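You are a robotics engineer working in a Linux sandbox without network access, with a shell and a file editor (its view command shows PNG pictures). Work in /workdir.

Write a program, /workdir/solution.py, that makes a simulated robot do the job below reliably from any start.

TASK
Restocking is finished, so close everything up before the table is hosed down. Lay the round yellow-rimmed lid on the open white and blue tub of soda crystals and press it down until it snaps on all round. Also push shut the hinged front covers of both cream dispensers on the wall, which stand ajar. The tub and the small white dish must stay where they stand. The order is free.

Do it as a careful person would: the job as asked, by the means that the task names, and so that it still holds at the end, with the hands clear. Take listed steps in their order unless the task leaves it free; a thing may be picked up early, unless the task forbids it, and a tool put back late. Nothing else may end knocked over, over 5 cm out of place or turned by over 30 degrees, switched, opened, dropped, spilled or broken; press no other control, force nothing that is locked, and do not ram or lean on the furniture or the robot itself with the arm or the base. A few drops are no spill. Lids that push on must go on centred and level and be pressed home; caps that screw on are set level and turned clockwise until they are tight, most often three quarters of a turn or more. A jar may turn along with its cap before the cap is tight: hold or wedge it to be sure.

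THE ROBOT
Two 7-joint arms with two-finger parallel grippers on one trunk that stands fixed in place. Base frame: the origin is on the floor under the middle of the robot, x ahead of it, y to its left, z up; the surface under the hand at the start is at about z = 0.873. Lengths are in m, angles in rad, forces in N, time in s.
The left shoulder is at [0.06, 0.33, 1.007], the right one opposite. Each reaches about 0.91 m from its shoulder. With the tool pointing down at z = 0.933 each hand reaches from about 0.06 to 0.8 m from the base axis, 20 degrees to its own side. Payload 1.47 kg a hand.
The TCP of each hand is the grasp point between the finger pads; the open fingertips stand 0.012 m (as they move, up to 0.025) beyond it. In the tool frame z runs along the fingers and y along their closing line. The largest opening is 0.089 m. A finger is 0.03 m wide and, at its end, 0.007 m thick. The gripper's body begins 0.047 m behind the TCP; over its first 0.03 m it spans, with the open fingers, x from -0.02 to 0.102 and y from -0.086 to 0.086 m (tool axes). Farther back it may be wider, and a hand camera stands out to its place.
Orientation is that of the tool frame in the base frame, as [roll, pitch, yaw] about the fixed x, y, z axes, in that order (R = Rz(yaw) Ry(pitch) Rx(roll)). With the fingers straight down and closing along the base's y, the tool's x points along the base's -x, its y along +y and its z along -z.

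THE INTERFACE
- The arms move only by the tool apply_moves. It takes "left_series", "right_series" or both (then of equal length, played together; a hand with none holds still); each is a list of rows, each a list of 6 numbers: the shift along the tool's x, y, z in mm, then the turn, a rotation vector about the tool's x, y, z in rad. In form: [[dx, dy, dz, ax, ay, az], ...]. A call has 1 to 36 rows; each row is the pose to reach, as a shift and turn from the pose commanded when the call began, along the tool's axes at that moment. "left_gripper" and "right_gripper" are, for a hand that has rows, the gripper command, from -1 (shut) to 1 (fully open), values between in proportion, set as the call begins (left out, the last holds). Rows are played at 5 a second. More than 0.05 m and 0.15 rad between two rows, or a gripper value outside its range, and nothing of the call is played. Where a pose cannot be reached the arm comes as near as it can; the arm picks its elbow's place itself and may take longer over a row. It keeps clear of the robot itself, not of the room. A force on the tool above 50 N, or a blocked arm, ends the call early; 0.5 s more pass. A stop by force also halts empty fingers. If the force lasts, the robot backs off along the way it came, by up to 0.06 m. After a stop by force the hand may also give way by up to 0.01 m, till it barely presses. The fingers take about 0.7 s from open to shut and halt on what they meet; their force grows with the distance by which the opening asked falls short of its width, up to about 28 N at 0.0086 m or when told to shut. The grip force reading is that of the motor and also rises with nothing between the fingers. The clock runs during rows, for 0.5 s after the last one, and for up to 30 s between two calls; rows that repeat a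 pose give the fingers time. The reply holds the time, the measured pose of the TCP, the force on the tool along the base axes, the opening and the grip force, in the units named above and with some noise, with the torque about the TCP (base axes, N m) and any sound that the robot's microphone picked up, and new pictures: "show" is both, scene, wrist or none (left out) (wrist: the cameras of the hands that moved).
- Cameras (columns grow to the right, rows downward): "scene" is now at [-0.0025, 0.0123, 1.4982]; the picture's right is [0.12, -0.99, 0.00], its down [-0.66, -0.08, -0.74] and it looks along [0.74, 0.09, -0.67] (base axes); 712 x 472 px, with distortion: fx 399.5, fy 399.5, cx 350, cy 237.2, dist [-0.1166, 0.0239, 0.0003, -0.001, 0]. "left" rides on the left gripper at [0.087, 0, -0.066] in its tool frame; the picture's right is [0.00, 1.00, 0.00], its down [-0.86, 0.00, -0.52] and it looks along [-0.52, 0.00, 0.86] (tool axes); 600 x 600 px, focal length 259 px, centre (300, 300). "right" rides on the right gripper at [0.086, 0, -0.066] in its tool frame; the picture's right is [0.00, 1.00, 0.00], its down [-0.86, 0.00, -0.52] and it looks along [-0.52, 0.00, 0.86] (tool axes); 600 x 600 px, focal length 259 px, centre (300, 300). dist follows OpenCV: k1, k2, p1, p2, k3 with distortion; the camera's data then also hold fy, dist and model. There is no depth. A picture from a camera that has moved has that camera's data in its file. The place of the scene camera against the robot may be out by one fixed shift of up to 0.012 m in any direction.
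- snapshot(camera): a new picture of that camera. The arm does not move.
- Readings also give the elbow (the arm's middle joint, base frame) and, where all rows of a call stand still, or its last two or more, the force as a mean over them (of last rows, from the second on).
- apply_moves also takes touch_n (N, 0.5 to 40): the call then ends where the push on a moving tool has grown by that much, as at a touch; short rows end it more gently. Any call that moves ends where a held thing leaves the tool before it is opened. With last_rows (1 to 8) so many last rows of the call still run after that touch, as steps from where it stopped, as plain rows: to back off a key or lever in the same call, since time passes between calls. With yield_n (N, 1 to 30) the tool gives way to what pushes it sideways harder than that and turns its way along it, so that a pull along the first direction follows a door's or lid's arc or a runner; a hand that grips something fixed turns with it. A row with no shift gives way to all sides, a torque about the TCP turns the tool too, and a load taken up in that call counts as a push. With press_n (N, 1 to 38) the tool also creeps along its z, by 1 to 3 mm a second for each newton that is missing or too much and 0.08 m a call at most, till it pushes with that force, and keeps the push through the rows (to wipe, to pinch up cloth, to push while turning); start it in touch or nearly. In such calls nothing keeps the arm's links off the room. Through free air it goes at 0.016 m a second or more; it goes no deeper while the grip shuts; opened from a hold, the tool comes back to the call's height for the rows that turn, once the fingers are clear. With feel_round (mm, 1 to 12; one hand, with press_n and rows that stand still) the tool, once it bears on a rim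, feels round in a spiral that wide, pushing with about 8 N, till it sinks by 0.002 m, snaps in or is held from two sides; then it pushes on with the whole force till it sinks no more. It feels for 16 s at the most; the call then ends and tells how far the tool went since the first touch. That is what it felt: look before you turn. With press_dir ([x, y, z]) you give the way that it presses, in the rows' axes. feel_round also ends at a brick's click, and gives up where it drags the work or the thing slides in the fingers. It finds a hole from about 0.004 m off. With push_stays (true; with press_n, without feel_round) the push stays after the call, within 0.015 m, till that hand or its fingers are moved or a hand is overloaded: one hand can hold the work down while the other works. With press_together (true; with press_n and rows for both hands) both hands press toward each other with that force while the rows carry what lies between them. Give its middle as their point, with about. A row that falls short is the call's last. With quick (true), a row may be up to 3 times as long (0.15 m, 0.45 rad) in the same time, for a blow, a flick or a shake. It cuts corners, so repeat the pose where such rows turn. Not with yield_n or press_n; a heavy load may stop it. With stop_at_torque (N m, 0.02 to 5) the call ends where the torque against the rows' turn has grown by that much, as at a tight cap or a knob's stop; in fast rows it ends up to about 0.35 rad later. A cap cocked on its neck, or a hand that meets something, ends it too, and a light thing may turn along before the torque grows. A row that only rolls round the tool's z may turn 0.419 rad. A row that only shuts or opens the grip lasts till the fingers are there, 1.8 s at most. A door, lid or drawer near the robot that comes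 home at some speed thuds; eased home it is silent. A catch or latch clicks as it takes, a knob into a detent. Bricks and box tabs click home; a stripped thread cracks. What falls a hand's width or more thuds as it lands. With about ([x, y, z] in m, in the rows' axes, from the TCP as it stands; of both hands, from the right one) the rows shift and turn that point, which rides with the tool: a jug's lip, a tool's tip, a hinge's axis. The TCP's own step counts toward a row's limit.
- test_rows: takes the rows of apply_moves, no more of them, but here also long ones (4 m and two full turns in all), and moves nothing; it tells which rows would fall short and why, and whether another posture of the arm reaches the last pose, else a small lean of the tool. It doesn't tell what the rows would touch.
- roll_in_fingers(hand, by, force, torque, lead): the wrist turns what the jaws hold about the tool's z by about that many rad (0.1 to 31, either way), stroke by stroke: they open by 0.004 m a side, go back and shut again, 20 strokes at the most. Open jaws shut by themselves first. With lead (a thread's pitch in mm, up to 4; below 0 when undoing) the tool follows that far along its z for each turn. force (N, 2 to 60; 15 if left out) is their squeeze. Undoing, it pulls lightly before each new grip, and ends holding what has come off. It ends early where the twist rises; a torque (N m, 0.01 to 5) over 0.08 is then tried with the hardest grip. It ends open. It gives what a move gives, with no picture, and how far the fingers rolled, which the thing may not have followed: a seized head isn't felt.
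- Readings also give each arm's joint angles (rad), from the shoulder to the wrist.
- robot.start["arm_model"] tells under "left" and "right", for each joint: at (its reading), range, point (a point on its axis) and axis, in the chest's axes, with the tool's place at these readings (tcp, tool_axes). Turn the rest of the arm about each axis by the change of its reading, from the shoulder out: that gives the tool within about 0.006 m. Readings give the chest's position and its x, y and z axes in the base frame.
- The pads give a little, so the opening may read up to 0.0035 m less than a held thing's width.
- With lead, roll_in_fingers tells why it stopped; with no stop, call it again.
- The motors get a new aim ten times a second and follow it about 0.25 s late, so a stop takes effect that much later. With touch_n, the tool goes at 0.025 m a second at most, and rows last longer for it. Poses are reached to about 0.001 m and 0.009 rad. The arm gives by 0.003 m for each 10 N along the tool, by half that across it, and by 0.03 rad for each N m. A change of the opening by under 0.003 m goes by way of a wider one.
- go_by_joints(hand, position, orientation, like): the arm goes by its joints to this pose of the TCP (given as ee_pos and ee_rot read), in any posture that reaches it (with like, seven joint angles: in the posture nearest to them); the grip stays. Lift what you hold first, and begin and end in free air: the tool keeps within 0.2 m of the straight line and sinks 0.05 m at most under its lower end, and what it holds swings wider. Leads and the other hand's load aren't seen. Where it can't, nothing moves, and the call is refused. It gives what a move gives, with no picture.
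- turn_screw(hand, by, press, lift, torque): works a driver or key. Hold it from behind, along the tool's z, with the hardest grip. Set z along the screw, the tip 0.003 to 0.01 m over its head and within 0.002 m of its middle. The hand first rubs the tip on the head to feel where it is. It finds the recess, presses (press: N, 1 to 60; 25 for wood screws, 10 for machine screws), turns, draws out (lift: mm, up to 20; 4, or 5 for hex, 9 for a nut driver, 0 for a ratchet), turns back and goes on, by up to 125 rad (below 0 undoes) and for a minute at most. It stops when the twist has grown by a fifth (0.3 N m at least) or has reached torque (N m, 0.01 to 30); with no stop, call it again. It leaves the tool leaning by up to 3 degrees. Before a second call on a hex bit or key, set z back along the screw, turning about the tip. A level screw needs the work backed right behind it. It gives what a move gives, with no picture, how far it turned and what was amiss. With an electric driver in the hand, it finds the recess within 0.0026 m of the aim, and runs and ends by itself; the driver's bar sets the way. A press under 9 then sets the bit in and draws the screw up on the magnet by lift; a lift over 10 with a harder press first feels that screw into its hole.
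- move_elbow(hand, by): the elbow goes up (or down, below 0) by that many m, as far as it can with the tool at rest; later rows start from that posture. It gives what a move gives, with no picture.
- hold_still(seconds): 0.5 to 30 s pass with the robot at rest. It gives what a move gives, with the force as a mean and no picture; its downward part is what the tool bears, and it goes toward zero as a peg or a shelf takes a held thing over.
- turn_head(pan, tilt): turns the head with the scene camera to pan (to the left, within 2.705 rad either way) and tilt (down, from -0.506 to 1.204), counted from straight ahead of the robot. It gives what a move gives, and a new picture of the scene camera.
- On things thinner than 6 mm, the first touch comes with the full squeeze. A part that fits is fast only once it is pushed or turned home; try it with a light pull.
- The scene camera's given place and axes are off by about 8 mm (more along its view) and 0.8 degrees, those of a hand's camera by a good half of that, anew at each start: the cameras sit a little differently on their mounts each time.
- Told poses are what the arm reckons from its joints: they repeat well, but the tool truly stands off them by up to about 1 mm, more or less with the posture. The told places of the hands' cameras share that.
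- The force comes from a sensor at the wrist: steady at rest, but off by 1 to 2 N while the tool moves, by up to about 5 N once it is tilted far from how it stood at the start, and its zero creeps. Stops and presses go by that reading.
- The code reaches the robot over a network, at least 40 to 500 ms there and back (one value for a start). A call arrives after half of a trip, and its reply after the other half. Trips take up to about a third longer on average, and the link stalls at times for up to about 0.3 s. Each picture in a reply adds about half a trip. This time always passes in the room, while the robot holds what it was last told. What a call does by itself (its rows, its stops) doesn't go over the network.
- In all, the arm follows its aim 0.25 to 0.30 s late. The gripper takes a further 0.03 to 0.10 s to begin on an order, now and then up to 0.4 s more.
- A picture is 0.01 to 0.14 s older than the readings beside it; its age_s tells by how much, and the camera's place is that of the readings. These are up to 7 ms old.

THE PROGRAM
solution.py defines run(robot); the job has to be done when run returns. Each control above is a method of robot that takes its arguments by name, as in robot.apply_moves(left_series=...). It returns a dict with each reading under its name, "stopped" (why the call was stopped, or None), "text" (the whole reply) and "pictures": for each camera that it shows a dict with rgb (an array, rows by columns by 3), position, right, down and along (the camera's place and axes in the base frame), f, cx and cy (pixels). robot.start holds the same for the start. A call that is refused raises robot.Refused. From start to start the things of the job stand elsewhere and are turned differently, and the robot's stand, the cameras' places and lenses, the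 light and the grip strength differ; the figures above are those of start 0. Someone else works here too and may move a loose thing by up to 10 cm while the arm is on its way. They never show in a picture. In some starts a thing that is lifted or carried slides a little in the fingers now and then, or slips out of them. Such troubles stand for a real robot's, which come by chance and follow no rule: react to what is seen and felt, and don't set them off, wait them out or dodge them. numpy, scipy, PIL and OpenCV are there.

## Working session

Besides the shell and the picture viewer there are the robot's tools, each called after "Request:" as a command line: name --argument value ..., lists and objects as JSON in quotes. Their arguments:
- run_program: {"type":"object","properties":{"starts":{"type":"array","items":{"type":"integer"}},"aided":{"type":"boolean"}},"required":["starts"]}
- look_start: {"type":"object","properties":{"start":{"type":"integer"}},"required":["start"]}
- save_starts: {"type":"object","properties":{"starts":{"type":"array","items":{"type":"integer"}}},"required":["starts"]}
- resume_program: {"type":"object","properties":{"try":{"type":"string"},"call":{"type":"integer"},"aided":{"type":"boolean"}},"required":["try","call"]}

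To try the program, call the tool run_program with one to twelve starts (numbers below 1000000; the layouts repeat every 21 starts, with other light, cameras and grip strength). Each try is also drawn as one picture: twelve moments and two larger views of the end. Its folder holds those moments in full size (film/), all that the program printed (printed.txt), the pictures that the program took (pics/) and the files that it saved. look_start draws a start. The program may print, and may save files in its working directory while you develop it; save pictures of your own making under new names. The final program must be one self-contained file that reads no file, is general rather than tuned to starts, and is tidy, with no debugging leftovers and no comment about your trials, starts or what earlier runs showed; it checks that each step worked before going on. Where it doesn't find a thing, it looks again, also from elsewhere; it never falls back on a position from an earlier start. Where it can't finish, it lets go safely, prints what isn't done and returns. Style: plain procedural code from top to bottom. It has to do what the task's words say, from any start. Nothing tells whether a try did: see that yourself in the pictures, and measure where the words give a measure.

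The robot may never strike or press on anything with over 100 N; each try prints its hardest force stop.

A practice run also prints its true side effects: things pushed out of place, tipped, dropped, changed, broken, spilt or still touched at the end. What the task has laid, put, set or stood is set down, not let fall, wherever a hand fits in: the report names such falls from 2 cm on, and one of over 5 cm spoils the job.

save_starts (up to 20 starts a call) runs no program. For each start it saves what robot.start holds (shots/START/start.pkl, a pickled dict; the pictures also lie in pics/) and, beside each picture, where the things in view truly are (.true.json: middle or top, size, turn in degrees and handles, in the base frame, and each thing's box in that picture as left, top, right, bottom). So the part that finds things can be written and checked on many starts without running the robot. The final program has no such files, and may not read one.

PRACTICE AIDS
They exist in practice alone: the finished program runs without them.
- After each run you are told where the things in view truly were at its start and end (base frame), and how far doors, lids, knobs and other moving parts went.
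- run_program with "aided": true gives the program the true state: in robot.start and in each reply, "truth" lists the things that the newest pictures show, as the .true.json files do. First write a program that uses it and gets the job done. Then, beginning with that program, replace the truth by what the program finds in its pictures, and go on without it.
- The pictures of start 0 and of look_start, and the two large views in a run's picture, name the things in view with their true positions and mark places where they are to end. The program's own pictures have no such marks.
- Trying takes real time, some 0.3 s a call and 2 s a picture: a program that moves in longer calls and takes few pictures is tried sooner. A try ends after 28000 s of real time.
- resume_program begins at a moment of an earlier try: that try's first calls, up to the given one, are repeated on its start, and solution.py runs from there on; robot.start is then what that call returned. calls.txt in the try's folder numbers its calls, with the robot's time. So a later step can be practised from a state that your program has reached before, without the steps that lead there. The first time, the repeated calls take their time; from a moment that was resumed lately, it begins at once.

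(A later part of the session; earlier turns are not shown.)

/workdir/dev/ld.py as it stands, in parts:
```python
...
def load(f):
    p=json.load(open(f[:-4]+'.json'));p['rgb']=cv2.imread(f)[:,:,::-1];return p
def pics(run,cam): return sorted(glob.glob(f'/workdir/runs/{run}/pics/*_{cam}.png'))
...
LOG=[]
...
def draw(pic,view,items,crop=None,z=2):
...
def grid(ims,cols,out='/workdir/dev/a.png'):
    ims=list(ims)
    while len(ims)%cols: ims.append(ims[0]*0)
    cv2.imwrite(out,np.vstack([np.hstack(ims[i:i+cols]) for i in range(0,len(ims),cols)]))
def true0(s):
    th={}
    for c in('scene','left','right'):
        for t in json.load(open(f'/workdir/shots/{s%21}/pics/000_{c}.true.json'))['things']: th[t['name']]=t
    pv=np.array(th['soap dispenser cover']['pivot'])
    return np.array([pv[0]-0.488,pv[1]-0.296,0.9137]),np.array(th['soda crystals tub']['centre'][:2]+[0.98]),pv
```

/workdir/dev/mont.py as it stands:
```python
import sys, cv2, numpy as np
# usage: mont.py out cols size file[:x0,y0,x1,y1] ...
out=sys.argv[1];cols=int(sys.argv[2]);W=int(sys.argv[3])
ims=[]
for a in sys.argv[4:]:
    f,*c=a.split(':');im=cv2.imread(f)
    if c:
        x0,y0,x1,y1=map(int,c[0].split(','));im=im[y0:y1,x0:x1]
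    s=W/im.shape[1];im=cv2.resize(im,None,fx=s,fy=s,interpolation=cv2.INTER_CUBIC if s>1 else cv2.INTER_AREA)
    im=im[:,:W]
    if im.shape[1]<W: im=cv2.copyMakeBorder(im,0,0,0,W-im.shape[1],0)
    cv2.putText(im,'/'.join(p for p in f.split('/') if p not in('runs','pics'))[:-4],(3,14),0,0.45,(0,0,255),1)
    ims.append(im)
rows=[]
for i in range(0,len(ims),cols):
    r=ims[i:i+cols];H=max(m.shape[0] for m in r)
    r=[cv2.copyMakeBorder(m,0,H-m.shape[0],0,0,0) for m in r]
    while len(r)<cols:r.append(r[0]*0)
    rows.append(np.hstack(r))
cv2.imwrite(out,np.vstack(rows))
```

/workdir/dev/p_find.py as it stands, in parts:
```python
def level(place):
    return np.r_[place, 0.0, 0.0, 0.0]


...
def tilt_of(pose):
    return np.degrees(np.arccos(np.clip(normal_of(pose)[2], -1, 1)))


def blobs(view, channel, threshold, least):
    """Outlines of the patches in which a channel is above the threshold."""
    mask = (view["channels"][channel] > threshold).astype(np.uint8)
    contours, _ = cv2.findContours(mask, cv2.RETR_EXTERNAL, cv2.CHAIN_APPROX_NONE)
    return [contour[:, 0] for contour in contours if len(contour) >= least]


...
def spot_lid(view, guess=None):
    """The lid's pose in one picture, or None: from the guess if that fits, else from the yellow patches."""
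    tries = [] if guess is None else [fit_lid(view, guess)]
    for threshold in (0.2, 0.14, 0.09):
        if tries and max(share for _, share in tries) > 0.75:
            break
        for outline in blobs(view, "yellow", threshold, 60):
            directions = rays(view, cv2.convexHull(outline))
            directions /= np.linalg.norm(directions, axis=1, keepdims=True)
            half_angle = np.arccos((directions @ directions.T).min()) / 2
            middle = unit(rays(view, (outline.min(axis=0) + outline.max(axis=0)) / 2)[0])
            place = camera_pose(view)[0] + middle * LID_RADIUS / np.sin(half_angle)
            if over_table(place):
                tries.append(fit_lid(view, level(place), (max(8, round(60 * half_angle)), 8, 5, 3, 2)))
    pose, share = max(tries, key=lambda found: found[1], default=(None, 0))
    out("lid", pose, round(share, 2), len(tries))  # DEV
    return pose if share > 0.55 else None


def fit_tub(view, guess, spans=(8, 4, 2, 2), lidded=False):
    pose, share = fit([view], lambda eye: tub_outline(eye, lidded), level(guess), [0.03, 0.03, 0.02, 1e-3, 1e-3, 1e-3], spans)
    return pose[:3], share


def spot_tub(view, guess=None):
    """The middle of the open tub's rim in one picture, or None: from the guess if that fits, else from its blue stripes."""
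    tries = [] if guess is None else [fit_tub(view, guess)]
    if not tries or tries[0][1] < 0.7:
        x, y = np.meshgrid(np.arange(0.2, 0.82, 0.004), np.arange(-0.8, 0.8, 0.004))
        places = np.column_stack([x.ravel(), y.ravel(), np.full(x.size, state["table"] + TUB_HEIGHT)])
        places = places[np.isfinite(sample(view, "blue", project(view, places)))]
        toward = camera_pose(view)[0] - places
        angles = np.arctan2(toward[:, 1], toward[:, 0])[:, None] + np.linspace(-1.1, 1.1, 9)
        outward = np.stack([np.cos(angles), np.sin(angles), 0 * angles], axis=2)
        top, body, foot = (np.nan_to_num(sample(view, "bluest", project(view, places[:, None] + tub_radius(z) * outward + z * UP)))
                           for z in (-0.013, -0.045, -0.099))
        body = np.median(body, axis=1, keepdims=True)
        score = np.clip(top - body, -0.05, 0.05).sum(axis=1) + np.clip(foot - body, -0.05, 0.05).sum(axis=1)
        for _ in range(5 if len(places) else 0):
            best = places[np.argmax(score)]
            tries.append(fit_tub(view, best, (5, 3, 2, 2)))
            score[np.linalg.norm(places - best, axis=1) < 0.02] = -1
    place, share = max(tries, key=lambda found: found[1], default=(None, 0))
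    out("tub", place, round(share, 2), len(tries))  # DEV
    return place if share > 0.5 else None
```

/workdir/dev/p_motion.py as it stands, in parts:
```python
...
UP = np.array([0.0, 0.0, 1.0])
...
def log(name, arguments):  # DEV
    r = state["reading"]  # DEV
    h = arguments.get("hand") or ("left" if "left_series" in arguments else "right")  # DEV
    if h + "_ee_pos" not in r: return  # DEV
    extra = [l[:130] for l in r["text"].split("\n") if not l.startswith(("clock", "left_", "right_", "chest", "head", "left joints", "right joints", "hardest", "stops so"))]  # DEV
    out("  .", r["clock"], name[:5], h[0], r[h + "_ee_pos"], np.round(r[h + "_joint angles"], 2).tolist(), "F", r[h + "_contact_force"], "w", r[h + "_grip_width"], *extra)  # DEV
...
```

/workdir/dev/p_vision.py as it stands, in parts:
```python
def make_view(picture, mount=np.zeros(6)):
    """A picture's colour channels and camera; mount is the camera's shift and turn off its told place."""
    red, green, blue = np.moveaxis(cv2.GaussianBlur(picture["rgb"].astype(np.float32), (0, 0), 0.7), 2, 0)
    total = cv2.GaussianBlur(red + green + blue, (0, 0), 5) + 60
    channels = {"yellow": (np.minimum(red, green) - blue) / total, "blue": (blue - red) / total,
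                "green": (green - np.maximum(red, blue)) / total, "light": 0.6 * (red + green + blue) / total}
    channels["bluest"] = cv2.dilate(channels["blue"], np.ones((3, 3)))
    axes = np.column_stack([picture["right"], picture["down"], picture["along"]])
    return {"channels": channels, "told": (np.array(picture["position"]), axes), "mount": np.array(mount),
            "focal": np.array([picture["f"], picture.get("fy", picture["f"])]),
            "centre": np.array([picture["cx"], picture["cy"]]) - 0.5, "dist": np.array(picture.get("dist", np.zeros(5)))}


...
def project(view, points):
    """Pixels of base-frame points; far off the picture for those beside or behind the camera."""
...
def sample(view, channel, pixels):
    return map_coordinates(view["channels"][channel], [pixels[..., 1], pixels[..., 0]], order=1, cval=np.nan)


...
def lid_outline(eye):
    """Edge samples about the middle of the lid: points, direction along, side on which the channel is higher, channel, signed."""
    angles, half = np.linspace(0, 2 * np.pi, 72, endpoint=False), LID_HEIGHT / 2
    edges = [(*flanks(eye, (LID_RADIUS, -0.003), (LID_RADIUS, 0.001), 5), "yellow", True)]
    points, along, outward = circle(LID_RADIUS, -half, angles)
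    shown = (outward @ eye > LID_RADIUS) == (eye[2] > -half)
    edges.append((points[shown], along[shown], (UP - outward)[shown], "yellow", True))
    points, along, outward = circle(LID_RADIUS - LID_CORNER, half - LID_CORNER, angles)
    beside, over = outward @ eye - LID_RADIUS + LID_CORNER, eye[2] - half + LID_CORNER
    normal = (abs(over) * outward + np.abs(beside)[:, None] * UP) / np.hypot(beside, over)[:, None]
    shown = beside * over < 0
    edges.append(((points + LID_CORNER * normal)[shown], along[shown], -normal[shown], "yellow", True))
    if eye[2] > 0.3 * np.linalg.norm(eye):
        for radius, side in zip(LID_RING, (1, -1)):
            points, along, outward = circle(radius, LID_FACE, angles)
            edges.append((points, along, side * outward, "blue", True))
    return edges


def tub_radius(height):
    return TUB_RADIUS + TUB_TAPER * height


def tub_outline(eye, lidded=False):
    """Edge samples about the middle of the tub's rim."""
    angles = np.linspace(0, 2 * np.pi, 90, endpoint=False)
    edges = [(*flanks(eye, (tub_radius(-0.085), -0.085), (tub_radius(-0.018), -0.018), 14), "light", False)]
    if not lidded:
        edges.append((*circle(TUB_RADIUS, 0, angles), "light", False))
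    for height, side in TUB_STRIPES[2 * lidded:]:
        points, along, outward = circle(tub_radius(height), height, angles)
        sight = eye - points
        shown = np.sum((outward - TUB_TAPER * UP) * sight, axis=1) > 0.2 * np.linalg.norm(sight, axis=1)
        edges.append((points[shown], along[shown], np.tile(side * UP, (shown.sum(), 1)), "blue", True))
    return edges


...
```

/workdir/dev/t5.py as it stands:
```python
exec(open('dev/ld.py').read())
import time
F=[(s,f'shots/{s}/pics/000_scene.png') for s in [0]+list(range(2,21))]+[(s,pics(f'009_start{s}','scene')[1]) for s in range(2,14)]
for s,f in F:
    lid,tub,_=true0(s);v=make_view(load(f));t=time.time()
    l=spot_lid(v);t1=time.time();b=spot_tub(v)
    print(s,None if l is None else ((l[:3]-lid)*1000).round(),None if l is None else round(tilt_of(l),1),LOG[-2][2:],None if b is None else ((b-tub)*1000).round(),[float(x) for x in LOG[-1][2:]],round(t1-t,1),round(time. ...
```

View /workdir/dev/a.png

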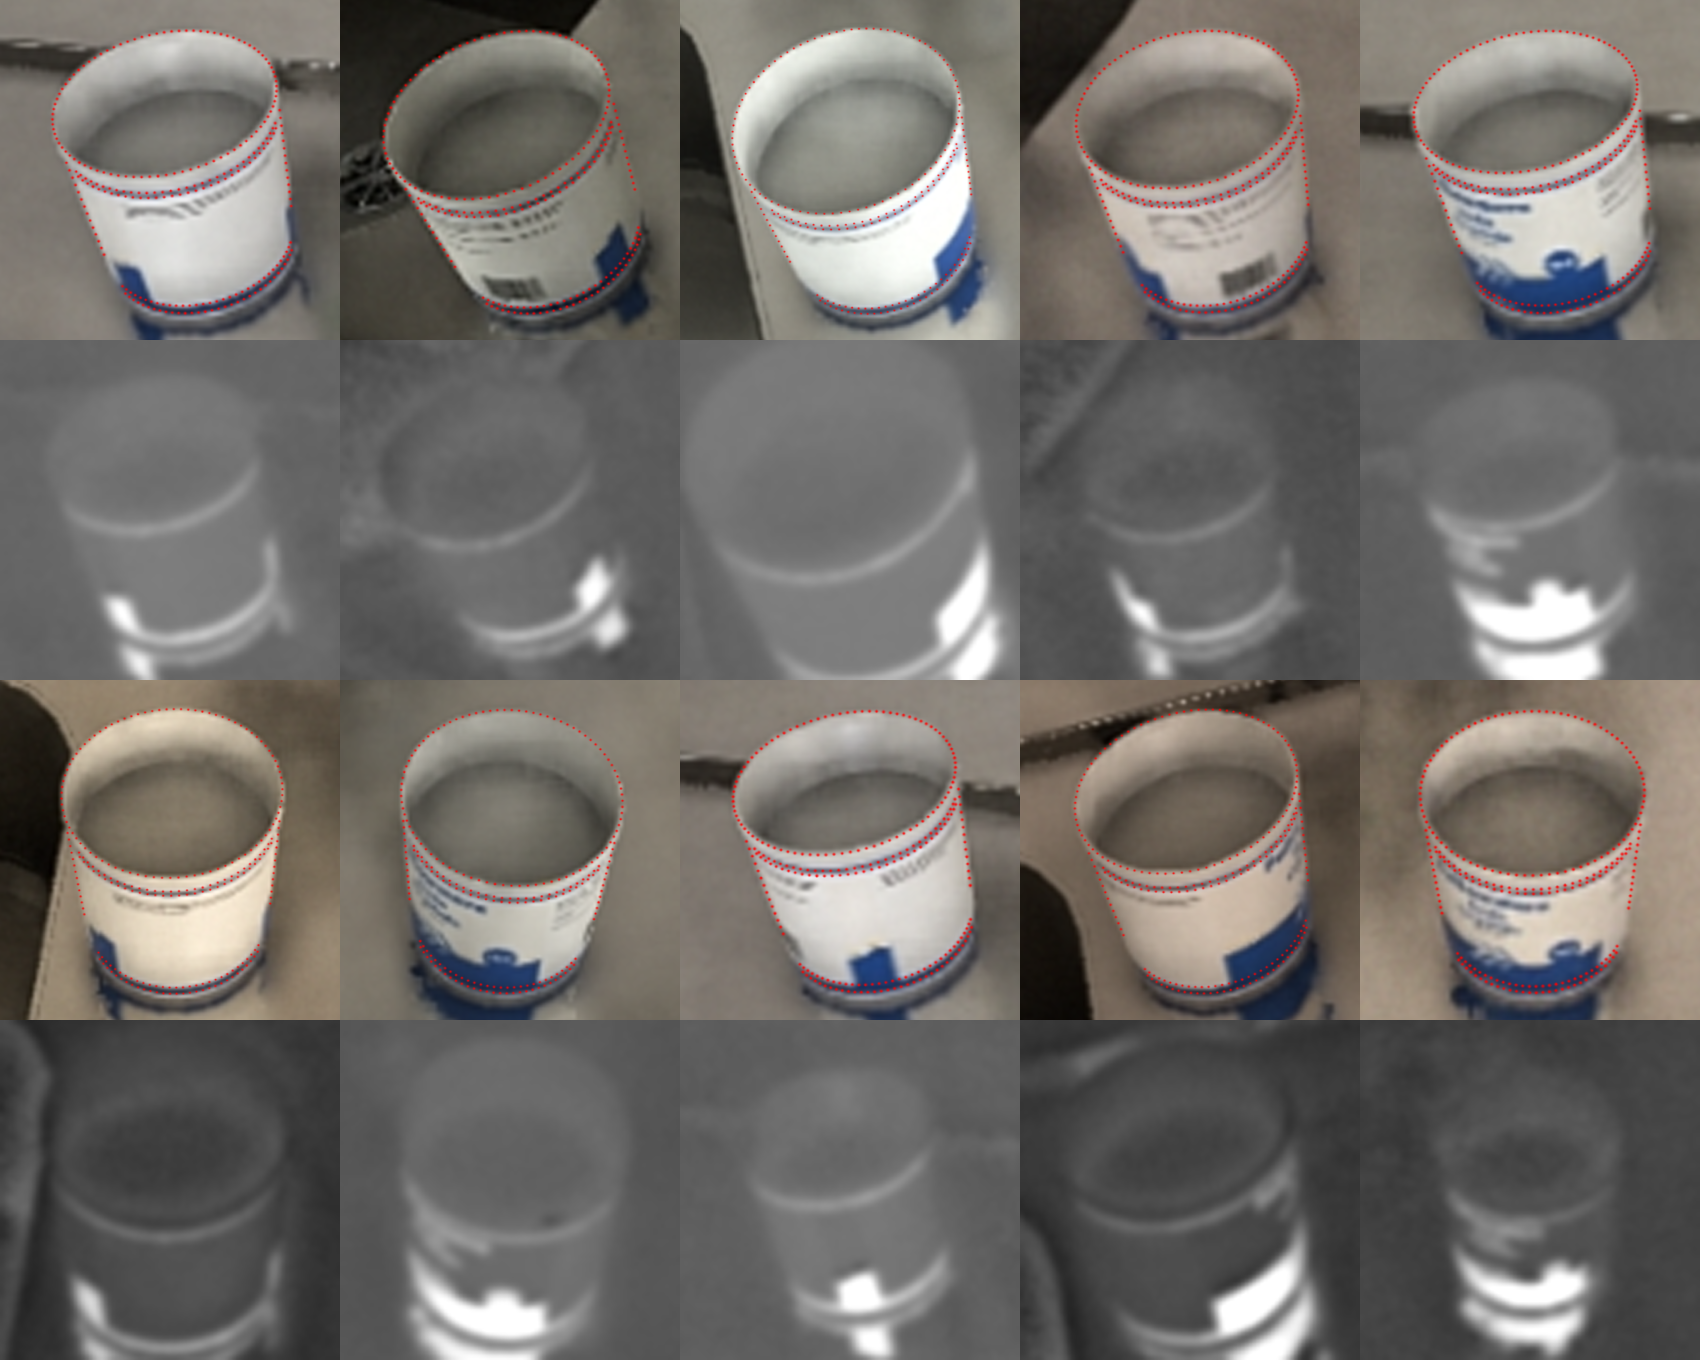

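```bash
cd /workdir && python - <<'EOF'
s=open('/workdir/dev/p_vision.py').read()
s=s.replace('''    red, green, blue = np.moveaxis(cv2.GaussianBlur(picture["rgb"].astype(np.float32), (0, 0), 0.7), 2, 0)
''','''    rgb = cv2.GaussianBlur(picture["rgb"].astype(np.float32), (0, 0), 0.7)
    cast = np.median((rgb + 5) / (rgb.mean(axis=2, keepdims=True) + 5), axis=(0, 1))
    red, green, blue = np.moveaxis(rgb / cast, 2, 0)
''')
s=s.replace('''    channels["bluest"] = cv2.dilate(channels["blue"], np.ones((3, 3)))
''','')
open('/workdir/dev/p_vision.py','w').write(s)
s=open('/workdir/dev/p_find.py').read()
a=s.index("        top, body, foot =");b=s.index("        for _ in range(5")
s=s[:a]+'''        rim, stripe, body, foot, under = (
            np.nan_to_num(sample(view, "blue", project(view, places[:, None] + tub_radius(z) * outward + z * UP)))
            for z in (0, -0.013, -0.027, -0.095, -0.101))
        ridge = stripe - np.maximum(np.maximum(rim, body), -0.01)
        score = np.clip(ridge, -0.01, 0.015).sum(axis=1) + 0.5 * np.clip(np.maximum(foot, under), -0.02, 0.03).sum(axis=1)
'''+s[b:]
open('/workdir/dev/p_find.py','w').write(s)
EOF
python dev/t5.py | sed 's/np.float64//g'
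```

```text
0 [-18.  -6.   6.] 0.2 ((0.94), 1) [-14.  -5.   5.] [0.59, 5.0] 0.1 0.6
2 [ 10.  18. -10.] 0.7 ((0.7), 3) None [0.48, 5.0] 0.2 0.5
3 [ 25. -12.  11.] 1.4 ((0.68), 3) [ 28. -10.  10.] [0.55, 5.0] 0.2 0.5
4 None None ((0.39), 4) None [0.48, 5.0] 0.3 0.6
5 [-7. -1. 21.] 1.3 ((0.83), 1) [-4.  1. 20.] [0.65, 5.0] 0.1 0.4
6 [20. -2. -7.] 0.7 ((0.69), 4) [ 24.   3. -12.] [0.51, 5.0] 0.3 0.5
7 [ 0. 18. -2.] 1.4 ((0.68), 3) [ 0. 19.  2.] [0.53, 5.0] 0.2 0.6
8 [-3.  8.  0.] 0.5 ((0.88), 1) [-1.  9.  2.] [0.56, 5.0] 0.1 0.6
9 [-2.  1.  1.] 1.0 ((0.74), 4) None [0.48, 5.0] 0.3 0.5
10 [ 14. -16.   7.] 0.8 ((0.94), 1) [ 14. -14.   8.] [0.63, 5.0] 0.1 0.6
11 [-9.  3. 10.] 0.5 ((0.73), 3) None [0.5, 5.0] 0.2 0.6
12 [14.  6. -2.] 0.5 ((0.69), 3) [13.  7.  4.] [0.53, 5.0] 0.2 0.5
13 [10.  0.  1.] 0.8 ((0.71), 3) [8. 2. 2.] [0.57, 5.0] 0.2 0.6
14 [16. -6.  1.] 1.6 ((0.7), 3) None [0.49, 5.0] 0.2 0.6
15 [-21.   1. -11.] 0.6 ((0.81), 1) None [0.46, 5.0] 0.1 0.7
16 [ -2.  13. -11.] 1.0 ((0.7), 3) [-8. 17. -6.] [0.53, 5.0] 0.2 0.5
17 [16. 11.  6.] 1.2 ((0.92), 1) [11. 14. 12.] [0.65, 5.0] 0.1 0.5
18 [-16.   4.  -1.] 0.6 ((0.72), 4) None [0.45, 5.0] 0.2 0.5
19 [ 4. -7.  7.] 1.1 ((0.77), 1) [5. 1. 6.] [0.52, 5.0] 0.1 0.5
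20 [ 6. -3. -2.] 0.8 ((0.68), 2) [10. -2. -3.] [0.59, 5.0] 0.1 0.6
2 [ 11.  17. -12.] 0.9 ((0.69), 3) [11. 18. -8.] [0.5, 5.0] 0.2 0.5
3 [ 25. -11.  10.] 1.5 ((0.69), 3) [26. -9. 11.] [0.54, 5.0] 0.2 0.6
4 [ 1.  1. 11.] 1.1 ((0.68), 3) None [0.46, 5.0] 0.2 0.5
5 [-6. -2. 23.] 1.4 ((0.79), 1) [-3. -1. 22.] [0.62, 5.0] 0.1 0.5
6 [20.  0. -8.] 0.9 ((0.68), 3) [ 21.   4. -10.] [0.51, 5.0] 0.2 0.6
7 [-4. 17. -5.] 1.4 ((0.68), 3) [-6. 18.  1.] [0.54, 5.0] 0.2 0.5
8 [-4.  7.  1.] 0.8 ((0.81), 1) [-5.  8.  5.] [0.57, 5.0] 0.1 0.5
9 [ 0. -1.  2.] 1.1 ((0.7), 3) None [0.47, 5.0] 0.2 0.6
10 [ 13. -18.   4.] 0.9 ((0.87), 1) [ 12. -15.   6.] [0.6, 5.0] 0.1 0.6
11 [-4.  4. 13.] 1.4 ((0.72), 3) None [0.48, 5.0] 0.2 0.5
12 [15.  5. -3.] 0.6 ((0.68), 3) [12.  4.  4.] [0.53, 5.0] 0.2 0.6
13 [11.  0. -0.] 1.2 ((0.7), 3) [10.  3.  0.] [0.51, 5.0] 0.2 0.5
```

```bash
cd /workdir && python - <<'EOF'
s=open('/workdir/dev/p_vision.py').read()
s=s.replace('''"light": 0.6 * (red + green + blue) / total}''','''"ink": (0.4 * blue - red) / total,
                "light": 0.6 * (red + green + blue) / total}''')
s=s.replace('side * outward, "blue", True','side * outward, "ink", True').replace('(shown.sum(), 1)), "blue", True','(shown.sum(), 1)), "ink", True')
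open('/workdir/dev/p_vision.py','w').write(s)
EOF
sed -i "s/'blue'/'ink'/g" dev/ba.py; python dev/ba.py | sed -n '7,8p;21,50p'; python dev/t5.py | sed 's/np.float64//g'
```

```text
2 0.1661931926462497
{'lb_r': 57.74, 'lb_z': -4.75, 'lt_r': 55.44, 'lt_z': 1.97, 'rho': 2.55, 'ri': 42.27, 'ro': 48.2, 'face': 2.72, 'rim_r': 54.87, 's1_r': 53.94, 's1_z': -11.31, 's2_r': 53.45, 's2_z': -14.29, 's3_r': 49.44, 's3_z': -95.91, 's4_r': 49.09, 's4_z': -102.1, 'fl_r0': 50.24, 'fl_r1': 53.76, 'cx': -0.5, 'cy': -0.17, 'fs': 2.55}
(1, 'lid', 0) 436 -0.0 0.23
(1, 'lid', 1) 639 -0.01 0.26
(1, 'lid', 2) 1080 -0.02 0.1
(1, 'lid', 3) 1080 -0.0 0.12
(1, 'tub', 0) 266 0.19 0.26
(1, 'tub', 1) 465 0.02 0.18
(1, 'tub', 2) 335 0.12 0.14
(1, 'tub', 3) 335 0.15 0.2
(1, 'tub', 4) 169 -0.08 0.15
(1, 'tub', 5) 334 -0.04 0.1
(2, 'lid', 0) 431 0.04 0.25
(2, 'lid', 1) 504 0.02 0.24
(3, 'tub', 0) 234 0.05 0.28
(3, 'tub', 1) 443 0.02 0.2
(3, 'tub', 2) 323 0.05 0.15
(3, 'tub', 3) 324 0.06 0.19
(3, 'tub', 4) 165 -0.01 0.18
(3, 'tub', 5) 324 -0.06 0.17
(5, 'tub', 0) 334 -0.06 0.16
(5, 'tub', 1) 657 -0.04 0.28
(5, 'tub', 2) 315 -0.06 0.16
(5, 'tub', 3) 311 -0.05 0.14
(5, 'tub', 4) 149 0.01 0.08
(5, 'tub', 5) 231 0.05 0.13
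(7, 'tub2', 0) 335 0.06 0.25
(7, 'tub2', 1) 192 -0.03 0.15
(7, 'tub2', 2) 334 -0.05 0.19
0 [-18.  -6.   7.] 0.3 ((1.0), 1) [-16.  -6.   7.] [0.91, 5.0] 0.0 0.5
2 [10. 18. -8.] 0.6 ((1.0), 2) [12. 19. -7.] [0.8, 5.0] 0.1 0.5
3 [ 25. -12.  11.] 1.1 ((1.0), 1) [29. -9.  9.] [0.79, 5.0] 0.0 0.5
4 None None ((0.41), 4) [-5.  1.  9.] [0.86, 5.0] 0.3 0.6
5 [-7. -0. 22.] 1.1 ((1.0), 1) [-4.  1. 21.] [0.83, 5.0] 0.0 0.5
6 [20. -2. -6.] 0.3 ((1.0), 1) [20. -0. -8.] [0.75, 5.0] 0.0 0.5
7 [-0. 17. -1.] 1.3 ((1.0), 1) [ 1. 19.  2.] [0.85, 5.0] 0.0 0.5
8 [-4.  7.  2.] 0.5 ((1.0), 1) [-1.  9.  2.] [0.83, 5.0] 0.0 0.6
9 [-3.  3.  3.] 0.6 ((1.0), 1) [-2.  4.  6.] [0.9, 5.0] 0.0 0.6
10 [ 13. -15.   8.] 0.8 ((0.99), 1) [ 14. -14.   8.] [0.82, 5.0] 0.0 0.5
11 [-10.   4.  12.] 0.2 ((0.99), 1) [-9.  5. 13.] [0.82, 5.0] 0.1 0.6
12 [13.  6. -0.] 0.5 ((1.0), 1) [13.  7.  3.] [0.81, 5.0] 0.0 0.5
13 [9. 0. 1.] 0.6 ((1.0), 1) [9. 1. 0.] [0.78, 5.0] 0.0 0.6
14 [17. -6.  1.] 1.3 ((1.0), 1) [16. -2.  3.] [0.85, 5.0] 0.1 0.5
15 [-22.   1. -10.] 0.6 ((1.0), 1) [-18.   1. -14.] [0.76, 5.0] 0.0 0.6
16 [ -2.  14. -10.] 0.3 ((1.0), 1) [-5. 16. -9.] [0.73, 5.0] 0.0 0.6
17 [15. 11.  7.] 1.1 ((1.0), 1) [12. 15. 11.] [0.86, 5.0] 0.0 0.5
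18 [-17.   5.   0.] 0.7 ((1.0), 1) [-14.   6.   1.] [0.74, 5.0] 0.0 0.6
19 [ 3. -7.  9.] 0.7 ((1.0), 1) [ 2. -1.  8.] [0.84, 5.0] 0.1 0.5
20 [ 7. -3. -3.] 0.6 ((0.9), 1) [11. -2. -3.] [0.71, 5.0] 0.0 0.6
2 [ 10.  17. -11.] 0.6 ((1.0), 2) [11. 18. -8.] [0.8, 5.0] 0.1 0.5
3 [ 25. -11.  10.] 1.2 ((1.0), 2) [28. -8. 10.] [0.78, 5.0] 0.1 0.5
4 [ 0.  1. 12.] 0.8 ((1.0), 2) [-3.  2. 10.] [0.87, 5.0] 0.1 0.5
5 [-6. -2. 24.] 1.1 ((1.0), 1) [-3. -0. 22.] [0.85, 5.0] 0.0 0.5
6 [19.  0. -7.] 0.5 ((1.0), 1) [18.  2. -7.] [0.76, 5.0] 0.1 0.5
7 [-5. 17. -3.] 1.4 ((1.0), 1) [-5. 18.  0.] [0.86, 5.0] 0.0 0.5
8 [-5.  7.  3.] 0.4 ((1.0), 1) [-4.  8.  5.] [0.81, 5.0] 0.0 0.5
9 [-1.  0.  4.] 0.7 ((1.0), 1) [-0.  2.  8.] [0.91, 5.0] 0.0 0.5
10 [ 12. -17.   5.] 0.9 ((1.0), 1) [ 13. -15.   5.] [0.81, 5.0] 0.0 0.5
11 [-4.  5. 14.] 0.7 ((0.99), 1) [-4.  6. 17.] [0.85, 5.0] 0.0 0.5
12 [14.  5. -2.] 0.5 ((1.0), 1) [13.  6.  2.] [0.82, 5.0] 0.0 0.5
13 [10.  1.  0.] 0.8 ((1.0), 1) [10.  3.  0.] [0.78, 5.0] 0.1 0.6
```

```bash
cd /workdir && cat > dev/p_const.py <<'EOF'
LID_RADIUS, LID_HEIGHT, LID_CORNER = 0.0578, 0.0093, 0.0025
LID_RING, LID_FACE = (0.0423, 0.0482), 0.0028
TUB_RADIUS, TUB_HEIGHT, TUB_TAPER = 0.0548, 0.107, 0.056
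TUB_STRIPES = ((-0.0113, -1), (-0.0143, 1), (-0.096, -1), (-0.102, 1))
EOF
cat > dev/t7.py <<'EOF'
exec(open('dev/ld.py').read())
M=pickle.load(open('dev/M009.pkl','rb'));ims=[]
p=load('shots/4/pics/000_scene.png');v=make_view(p);c=project(v,true0(4)[0])
print([[ (len(b),np.ptp(b,axis=0).tolist()) for b in blobs(v,'yellow',t,30) if np.linalg.norm(b.mean(0)-c)<60] for t in(.26,.23,.2,.17,.14,.09)])
for s in range(2,14):
    lid,tub,_=true0(s);P=[load(f) for f in pics(f'009_start{s}','right')];V=[make_view(p,M[s]) for p in P]
    for v in V: v['centre']=v['centre']+[-.5,-.17];v['focal']=v['focal']*1.0025
    T={}
    for l in open(f'runs/009_start{s}/log.txt'):
        m=re.match(r'(\w+) t \S+ lid \((\[.*?\]), (\d+)\) inhand \[(.*?)\] tub (\[.*?\])',l)
        if m:T[m[1]]=(np.array(eval(m[2])),int(m[3]),np.array(m[4].split(),float),np.array(eval(m[5])))
    o=[s]
    for k in(1,2):
        l=spot_lid(V[k]);o+=[None if l is None else ((l[:3]-lid)*1000).round(1),float(LOG[-1][2])]
    b=spot_tub(V[5]);o+=['tub',None if b is None else ((b-tub)*1000).round(1),float(LOG[-1][2])]
    pc,ax=V[5]['told'];R=ax@np.linalg.inv(np.array([[0,1,0],[-.856,0,-.517],[-.517,0,.856]]).T);tcp=pc-R@[.0865,0,-.066]
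    g=np.r_[tcp+R@[0,0,.072],Rotation.align_vectors([-R[:,1]],[UP])[0].as_rotvec()]
    l,q=fit([V[5]],lid_outline,g,[.01]*3+[.06,.06,1e-3],(12,8,4,2,2))
    o+=['held',((l[:3]-T['over'][0])*1000).round(1),round(tilt_of(l),1),T['over'][1],round(q,2)]
    if s<8:ims.append(draw(P[5],V[5],[(lid_outline,l)],500,3))
    l=spot_lid(V[7],level(tub));b,q=fit_tub(V[7],tub,lidded=True)
    o+=['seat',((l[:3]-b)*1000).round(1),round(tilt_of(l),1),((T['away'][0]-np.r_[T['away'][3][:2],.98])*1000).round(),T['away'][1],round(q,2)]
    print(*o)
grid(ims,3)
EOF
python dev/t7.py
```

```text
[[], [(97, [46, 12])], [(122, [52, 20])], [(155, [56, 49])], [(268, [57, 70])], [(196, [59, 72])]]
2 [-0.2 -0.   0.3] 1.0 [-0.4 -0.2  0.2] 0.89 tub [ 0.2 -0.   0.2] 0.76 held [ 0.8 -0.4  1.3] 9.7 11 0.76 seat [ 0.9 -4.5  3.4] 5.2 [ 1. -4.  3.] 5 0.65
3 [ 0.1 -0.1  0.5] 0.97 [-0.  -0.5  0.5] 0.85 tub [ 0.1 -0.1  0.1] 0.87 held [ 0.3 -1.5 -0.1] 10.5 10 0.9 seat [ 0.4 -0.5  0.5] 0.2 [0. 0. 0.] 0 0.92
4 [-0.1 -0.  -0.4] 0.98 [ 0.3 -0.4 -0.2] 0.8 tub [ 0.2 -0.1  0.5] 0.88 held [ 1.2 -1.5  0.4] 10.3 11 0.82 seat [ 1.6 -2.5  2.9] 4.1 [ 1. -2.  3.] 4 0.92
5 [ 0.2 -0.1 -0.2] 1.0 [ 0.4 -1.1  0.3] 0.83 tub [-0.2 -0.   0.5] 0.81 held [ 0.  0. -0.] 10.6 11 0.73 seat [ 0.1 -0.1  0.2] 0.1 [0. 0. 0.] 0 0.67
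6 None 0.2 [-0.5  0.4 -0.1] 0.85 tub [ 0.2 -0.   0.3] 0.68 held [ 0.9 -0.8 -0.1] 11.1 11 0.69 seat [ 0.4  0.2 -0.1] 0.5 [0. 0. 0.] 0 0.9
7 [ 0.1 -0.5 -0.3] 0.98 [-0.2 -0.1 -0.2] 0.84 tub [ 0.2 -0.1  0.7] 0.8 held [ 1.  -1.1  0. ] 12.2 13 0.61 seat [-0.6  1.8 -2.1] 0.3 [0. 0. 0.] 0 0.94
8 [-0.1  0.3  1. ] 1.0 [0.1 0.3 0.5] 0.87 tub [ 0.2 -0.5  0.2] 0.79 held [-0.1 -1.2  0.2] 13.2 13 0.67 seat [-0.3  0.4 -0.1] 0.2 [0. 0. 0.] 0 0.92
9 [ 0.5 -0.8  0.2] 1.0 [ 0.3 -0.8 -0.3] 0.88 tub [ 0.  -0.1  0.9] 0.8 held [ 0.2 -0.4  0.3] 11.1 11 0.82 seat [ 0.1 -1.4  1.3] 0.1 [0. 0. 0.] 0 0.64
10 [-0.2 -0.1  0.2] 1.0 [ 0.4 -0.3  0. ] 0.88 tub [ 0.3 -0.   0.5] 0.89 held [ 0.3 -0.8  0.5] 8.7 10 0.72 seat [ 0.4 -6.2  3.7] 6.1 [ 0. -6.  4.] 6 0.85
11 [ 0.1 -0.1  0.1] 1.0 [-0.  -0.3  0. ] 0.86 tub [ 0.  -0.4  0.4] 0.85 held [-0.2 -0.6  0.4] 10.3 11 0.79 seat [-0.6 -2.1  2.4] 3.9 [-1. -3.  3.] 4 0.92
12 [ 0.1 -0.2 -0.1] 0.97 [ 0.8 -0.5  0. ] 0.84 tub [-0.1  0.   0.3] 0.8 held [-0.2 -0.1 -0.7] 9.8 10 0.8 seat [ 0.2 -2.9  3.5] 3.9 [ 0. -2.  4.] 4 0.71
13 [ 0.1 -0.4 -0. ] 0.96 [-0.1 -0.2  0. ] 0.83 tub [ 0.2 -0.2  0.5] 0.79 held [ 0.3 -0.1 -0.7] 10.2 10 0.74 seat [0.3 0.1 0.1] 0.2 [0. 0. 0.] 0 0.9
```

View /workdir/dev/a.png

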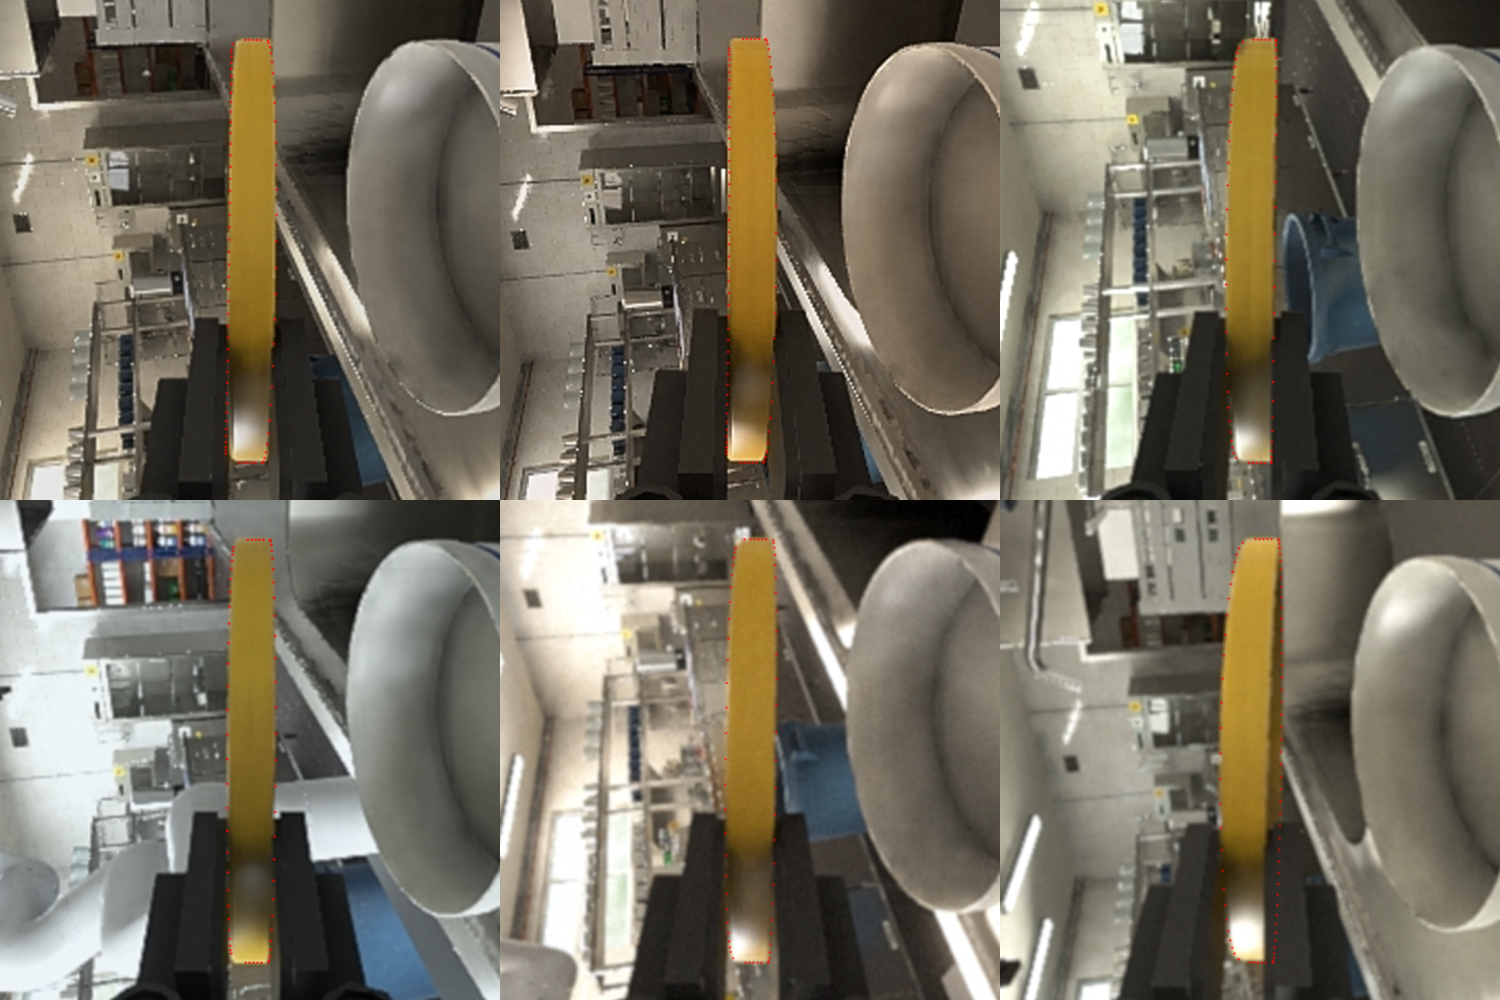

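```bash
cd /workdir && python - <<'EOF'
s=open('/workdir/dev/p_find.py').read()
s=s.replace('''    for threshold in (0.2, 0.14, 0.09):
''','''    for channel, threshold in (("blue", 0.05), ("yellow", 0.17), ("blue", 0.025), ("yellow", 0.13), ("yellow", 0.21)):
''').replace('blobs(view, "yellow", threshold, 60)','blobs(view, channel, threshold, 60)')
s=s.replace("middle * LID_RADIUS / np.sin(half_angle)",'middle * (LID_RING[1] if channel == "blue" else LID_RADIUS) / np.sin(half_angle)')
s=s.replace("else from the yellow patches.","else from blue and yellow patches.")
open('/workdir/dev/p_find.py','w').write(s)
EOF
cat > dev/t8.py <<'EOF'
exec(open('dev/ld.py').read())
F=[f'shots/{s}/pics/000_scene.png' for s in [0]+list(range(2,21))]
for s in range(2,14): F+=pics(f'009_start{s}','scene')[1:]+[pics(f'009_start{s}','right')[k] for k in(1,2,7)]
for r in('003','004','005','006','007'):F+=pics(r+'_start0','left')[1:]+pics(r+'_start0','scene')[1:]
Q=[]
for f in F:
    v=make_view(load(f));l=spot_lid(v);Q.append((float(LOG[-1][2]),LOG[-1][3],f[-30:],None if l is None else (l[:3].round(3).tolist(),round(tilt_of(l)))))
print(len(Q))
for q in sorted(Q,key=lambda q:q[0])[:26]:print(q)
EOF
time python dev/t8.py
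```

```text
125
(0.0, 0, 's/003_start0/pics/007_left.png', None)
(0.0, 0, 's/003_start0/pics/009_left.png', None)
(0.0, 0, '/003_start0/pics/009_scene.png', None)
(0.0, 0, '/005_start0/pics/014_scene.png', None)
(0.0, 0, '/005_start0/pics/015_scene.png', None)
(0.0, 0, '/005_start0/pics/016_scene.png', None)
(0.0, 0, '/005_start0/pics/017_scene.png', None)
(0.0, 0, '/005_start0/pics/018_scene.png', None)
(0.0, 0, '/005_start0/pics/019_scene.png', None)
(0.03, 1, 's/003_start0/pics/005_left.png', None)
(0.14, 2, 's/003_start0/pics/004_left.png', None)
(0.2, 3, '/005_start0/pics/007_scene.png', None)
(0.21, 2, '/005_start0/pics/008_scene.png', None)
(0.23, 3, '/005_start0/pics/004_scene.png', None)
(0.25, 1, '/003_start0/pics/008_scene.png', None)
(0.26, 3, '/005_start0/pics/006_scene.png', None)
(0.32, 2, '/005_start0/pics/020_scene.png', None)
(0.38, 7, '/005_start0/pics/010_scene.png', None)
(0.52, 14, '009_start13/pics/009_right.png', None)
(0.56, 8, 's/005_start0/pics/008_left.png', ([0.347, 0.302, 0.946], 27))
(0.57, 12, 's/005_start0/pics/004_left.png', ([0.319, -0.263, 0.791], 15))
(0.59, 11, 's/005_start0/pics/010_left.png', ([0.39, 0.348, 0.971], 28))
(0.66, 15, 's/005_start0/pics/007_left.png', ([0.306, -0.394, 0.842], 19))
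(0.8, 2, '/009_start4/pics/009_right.png', ([0.372, 0.152, 0.918], 0))
(0.81, 8, '/006_start0/pics/009_scene.png', ([0.564, 0.32, 1.018], 8))
(0.83, 6, '/009_start3/pics/008_right.png', ([0.372, 0.194, 0.909], 1))
real	0m33.850s
user	0m32.046s
sys	0m0.399s
```

```bash
cd /workdir && R=runs; python dev/mont.py dev/a.png 4 450 $R/003_start0/pics/{004,005,007,009}_left.png $R/005_start0/pics/{004,007}_left.png $R/009_start13/pics/009_right.png $R/009_start3/pics/008_right.png  $R/003_start0/pics/008_scene.png $R/005_start0/pics/{004,014,020}_scene.png
```

```text
(no output)
```

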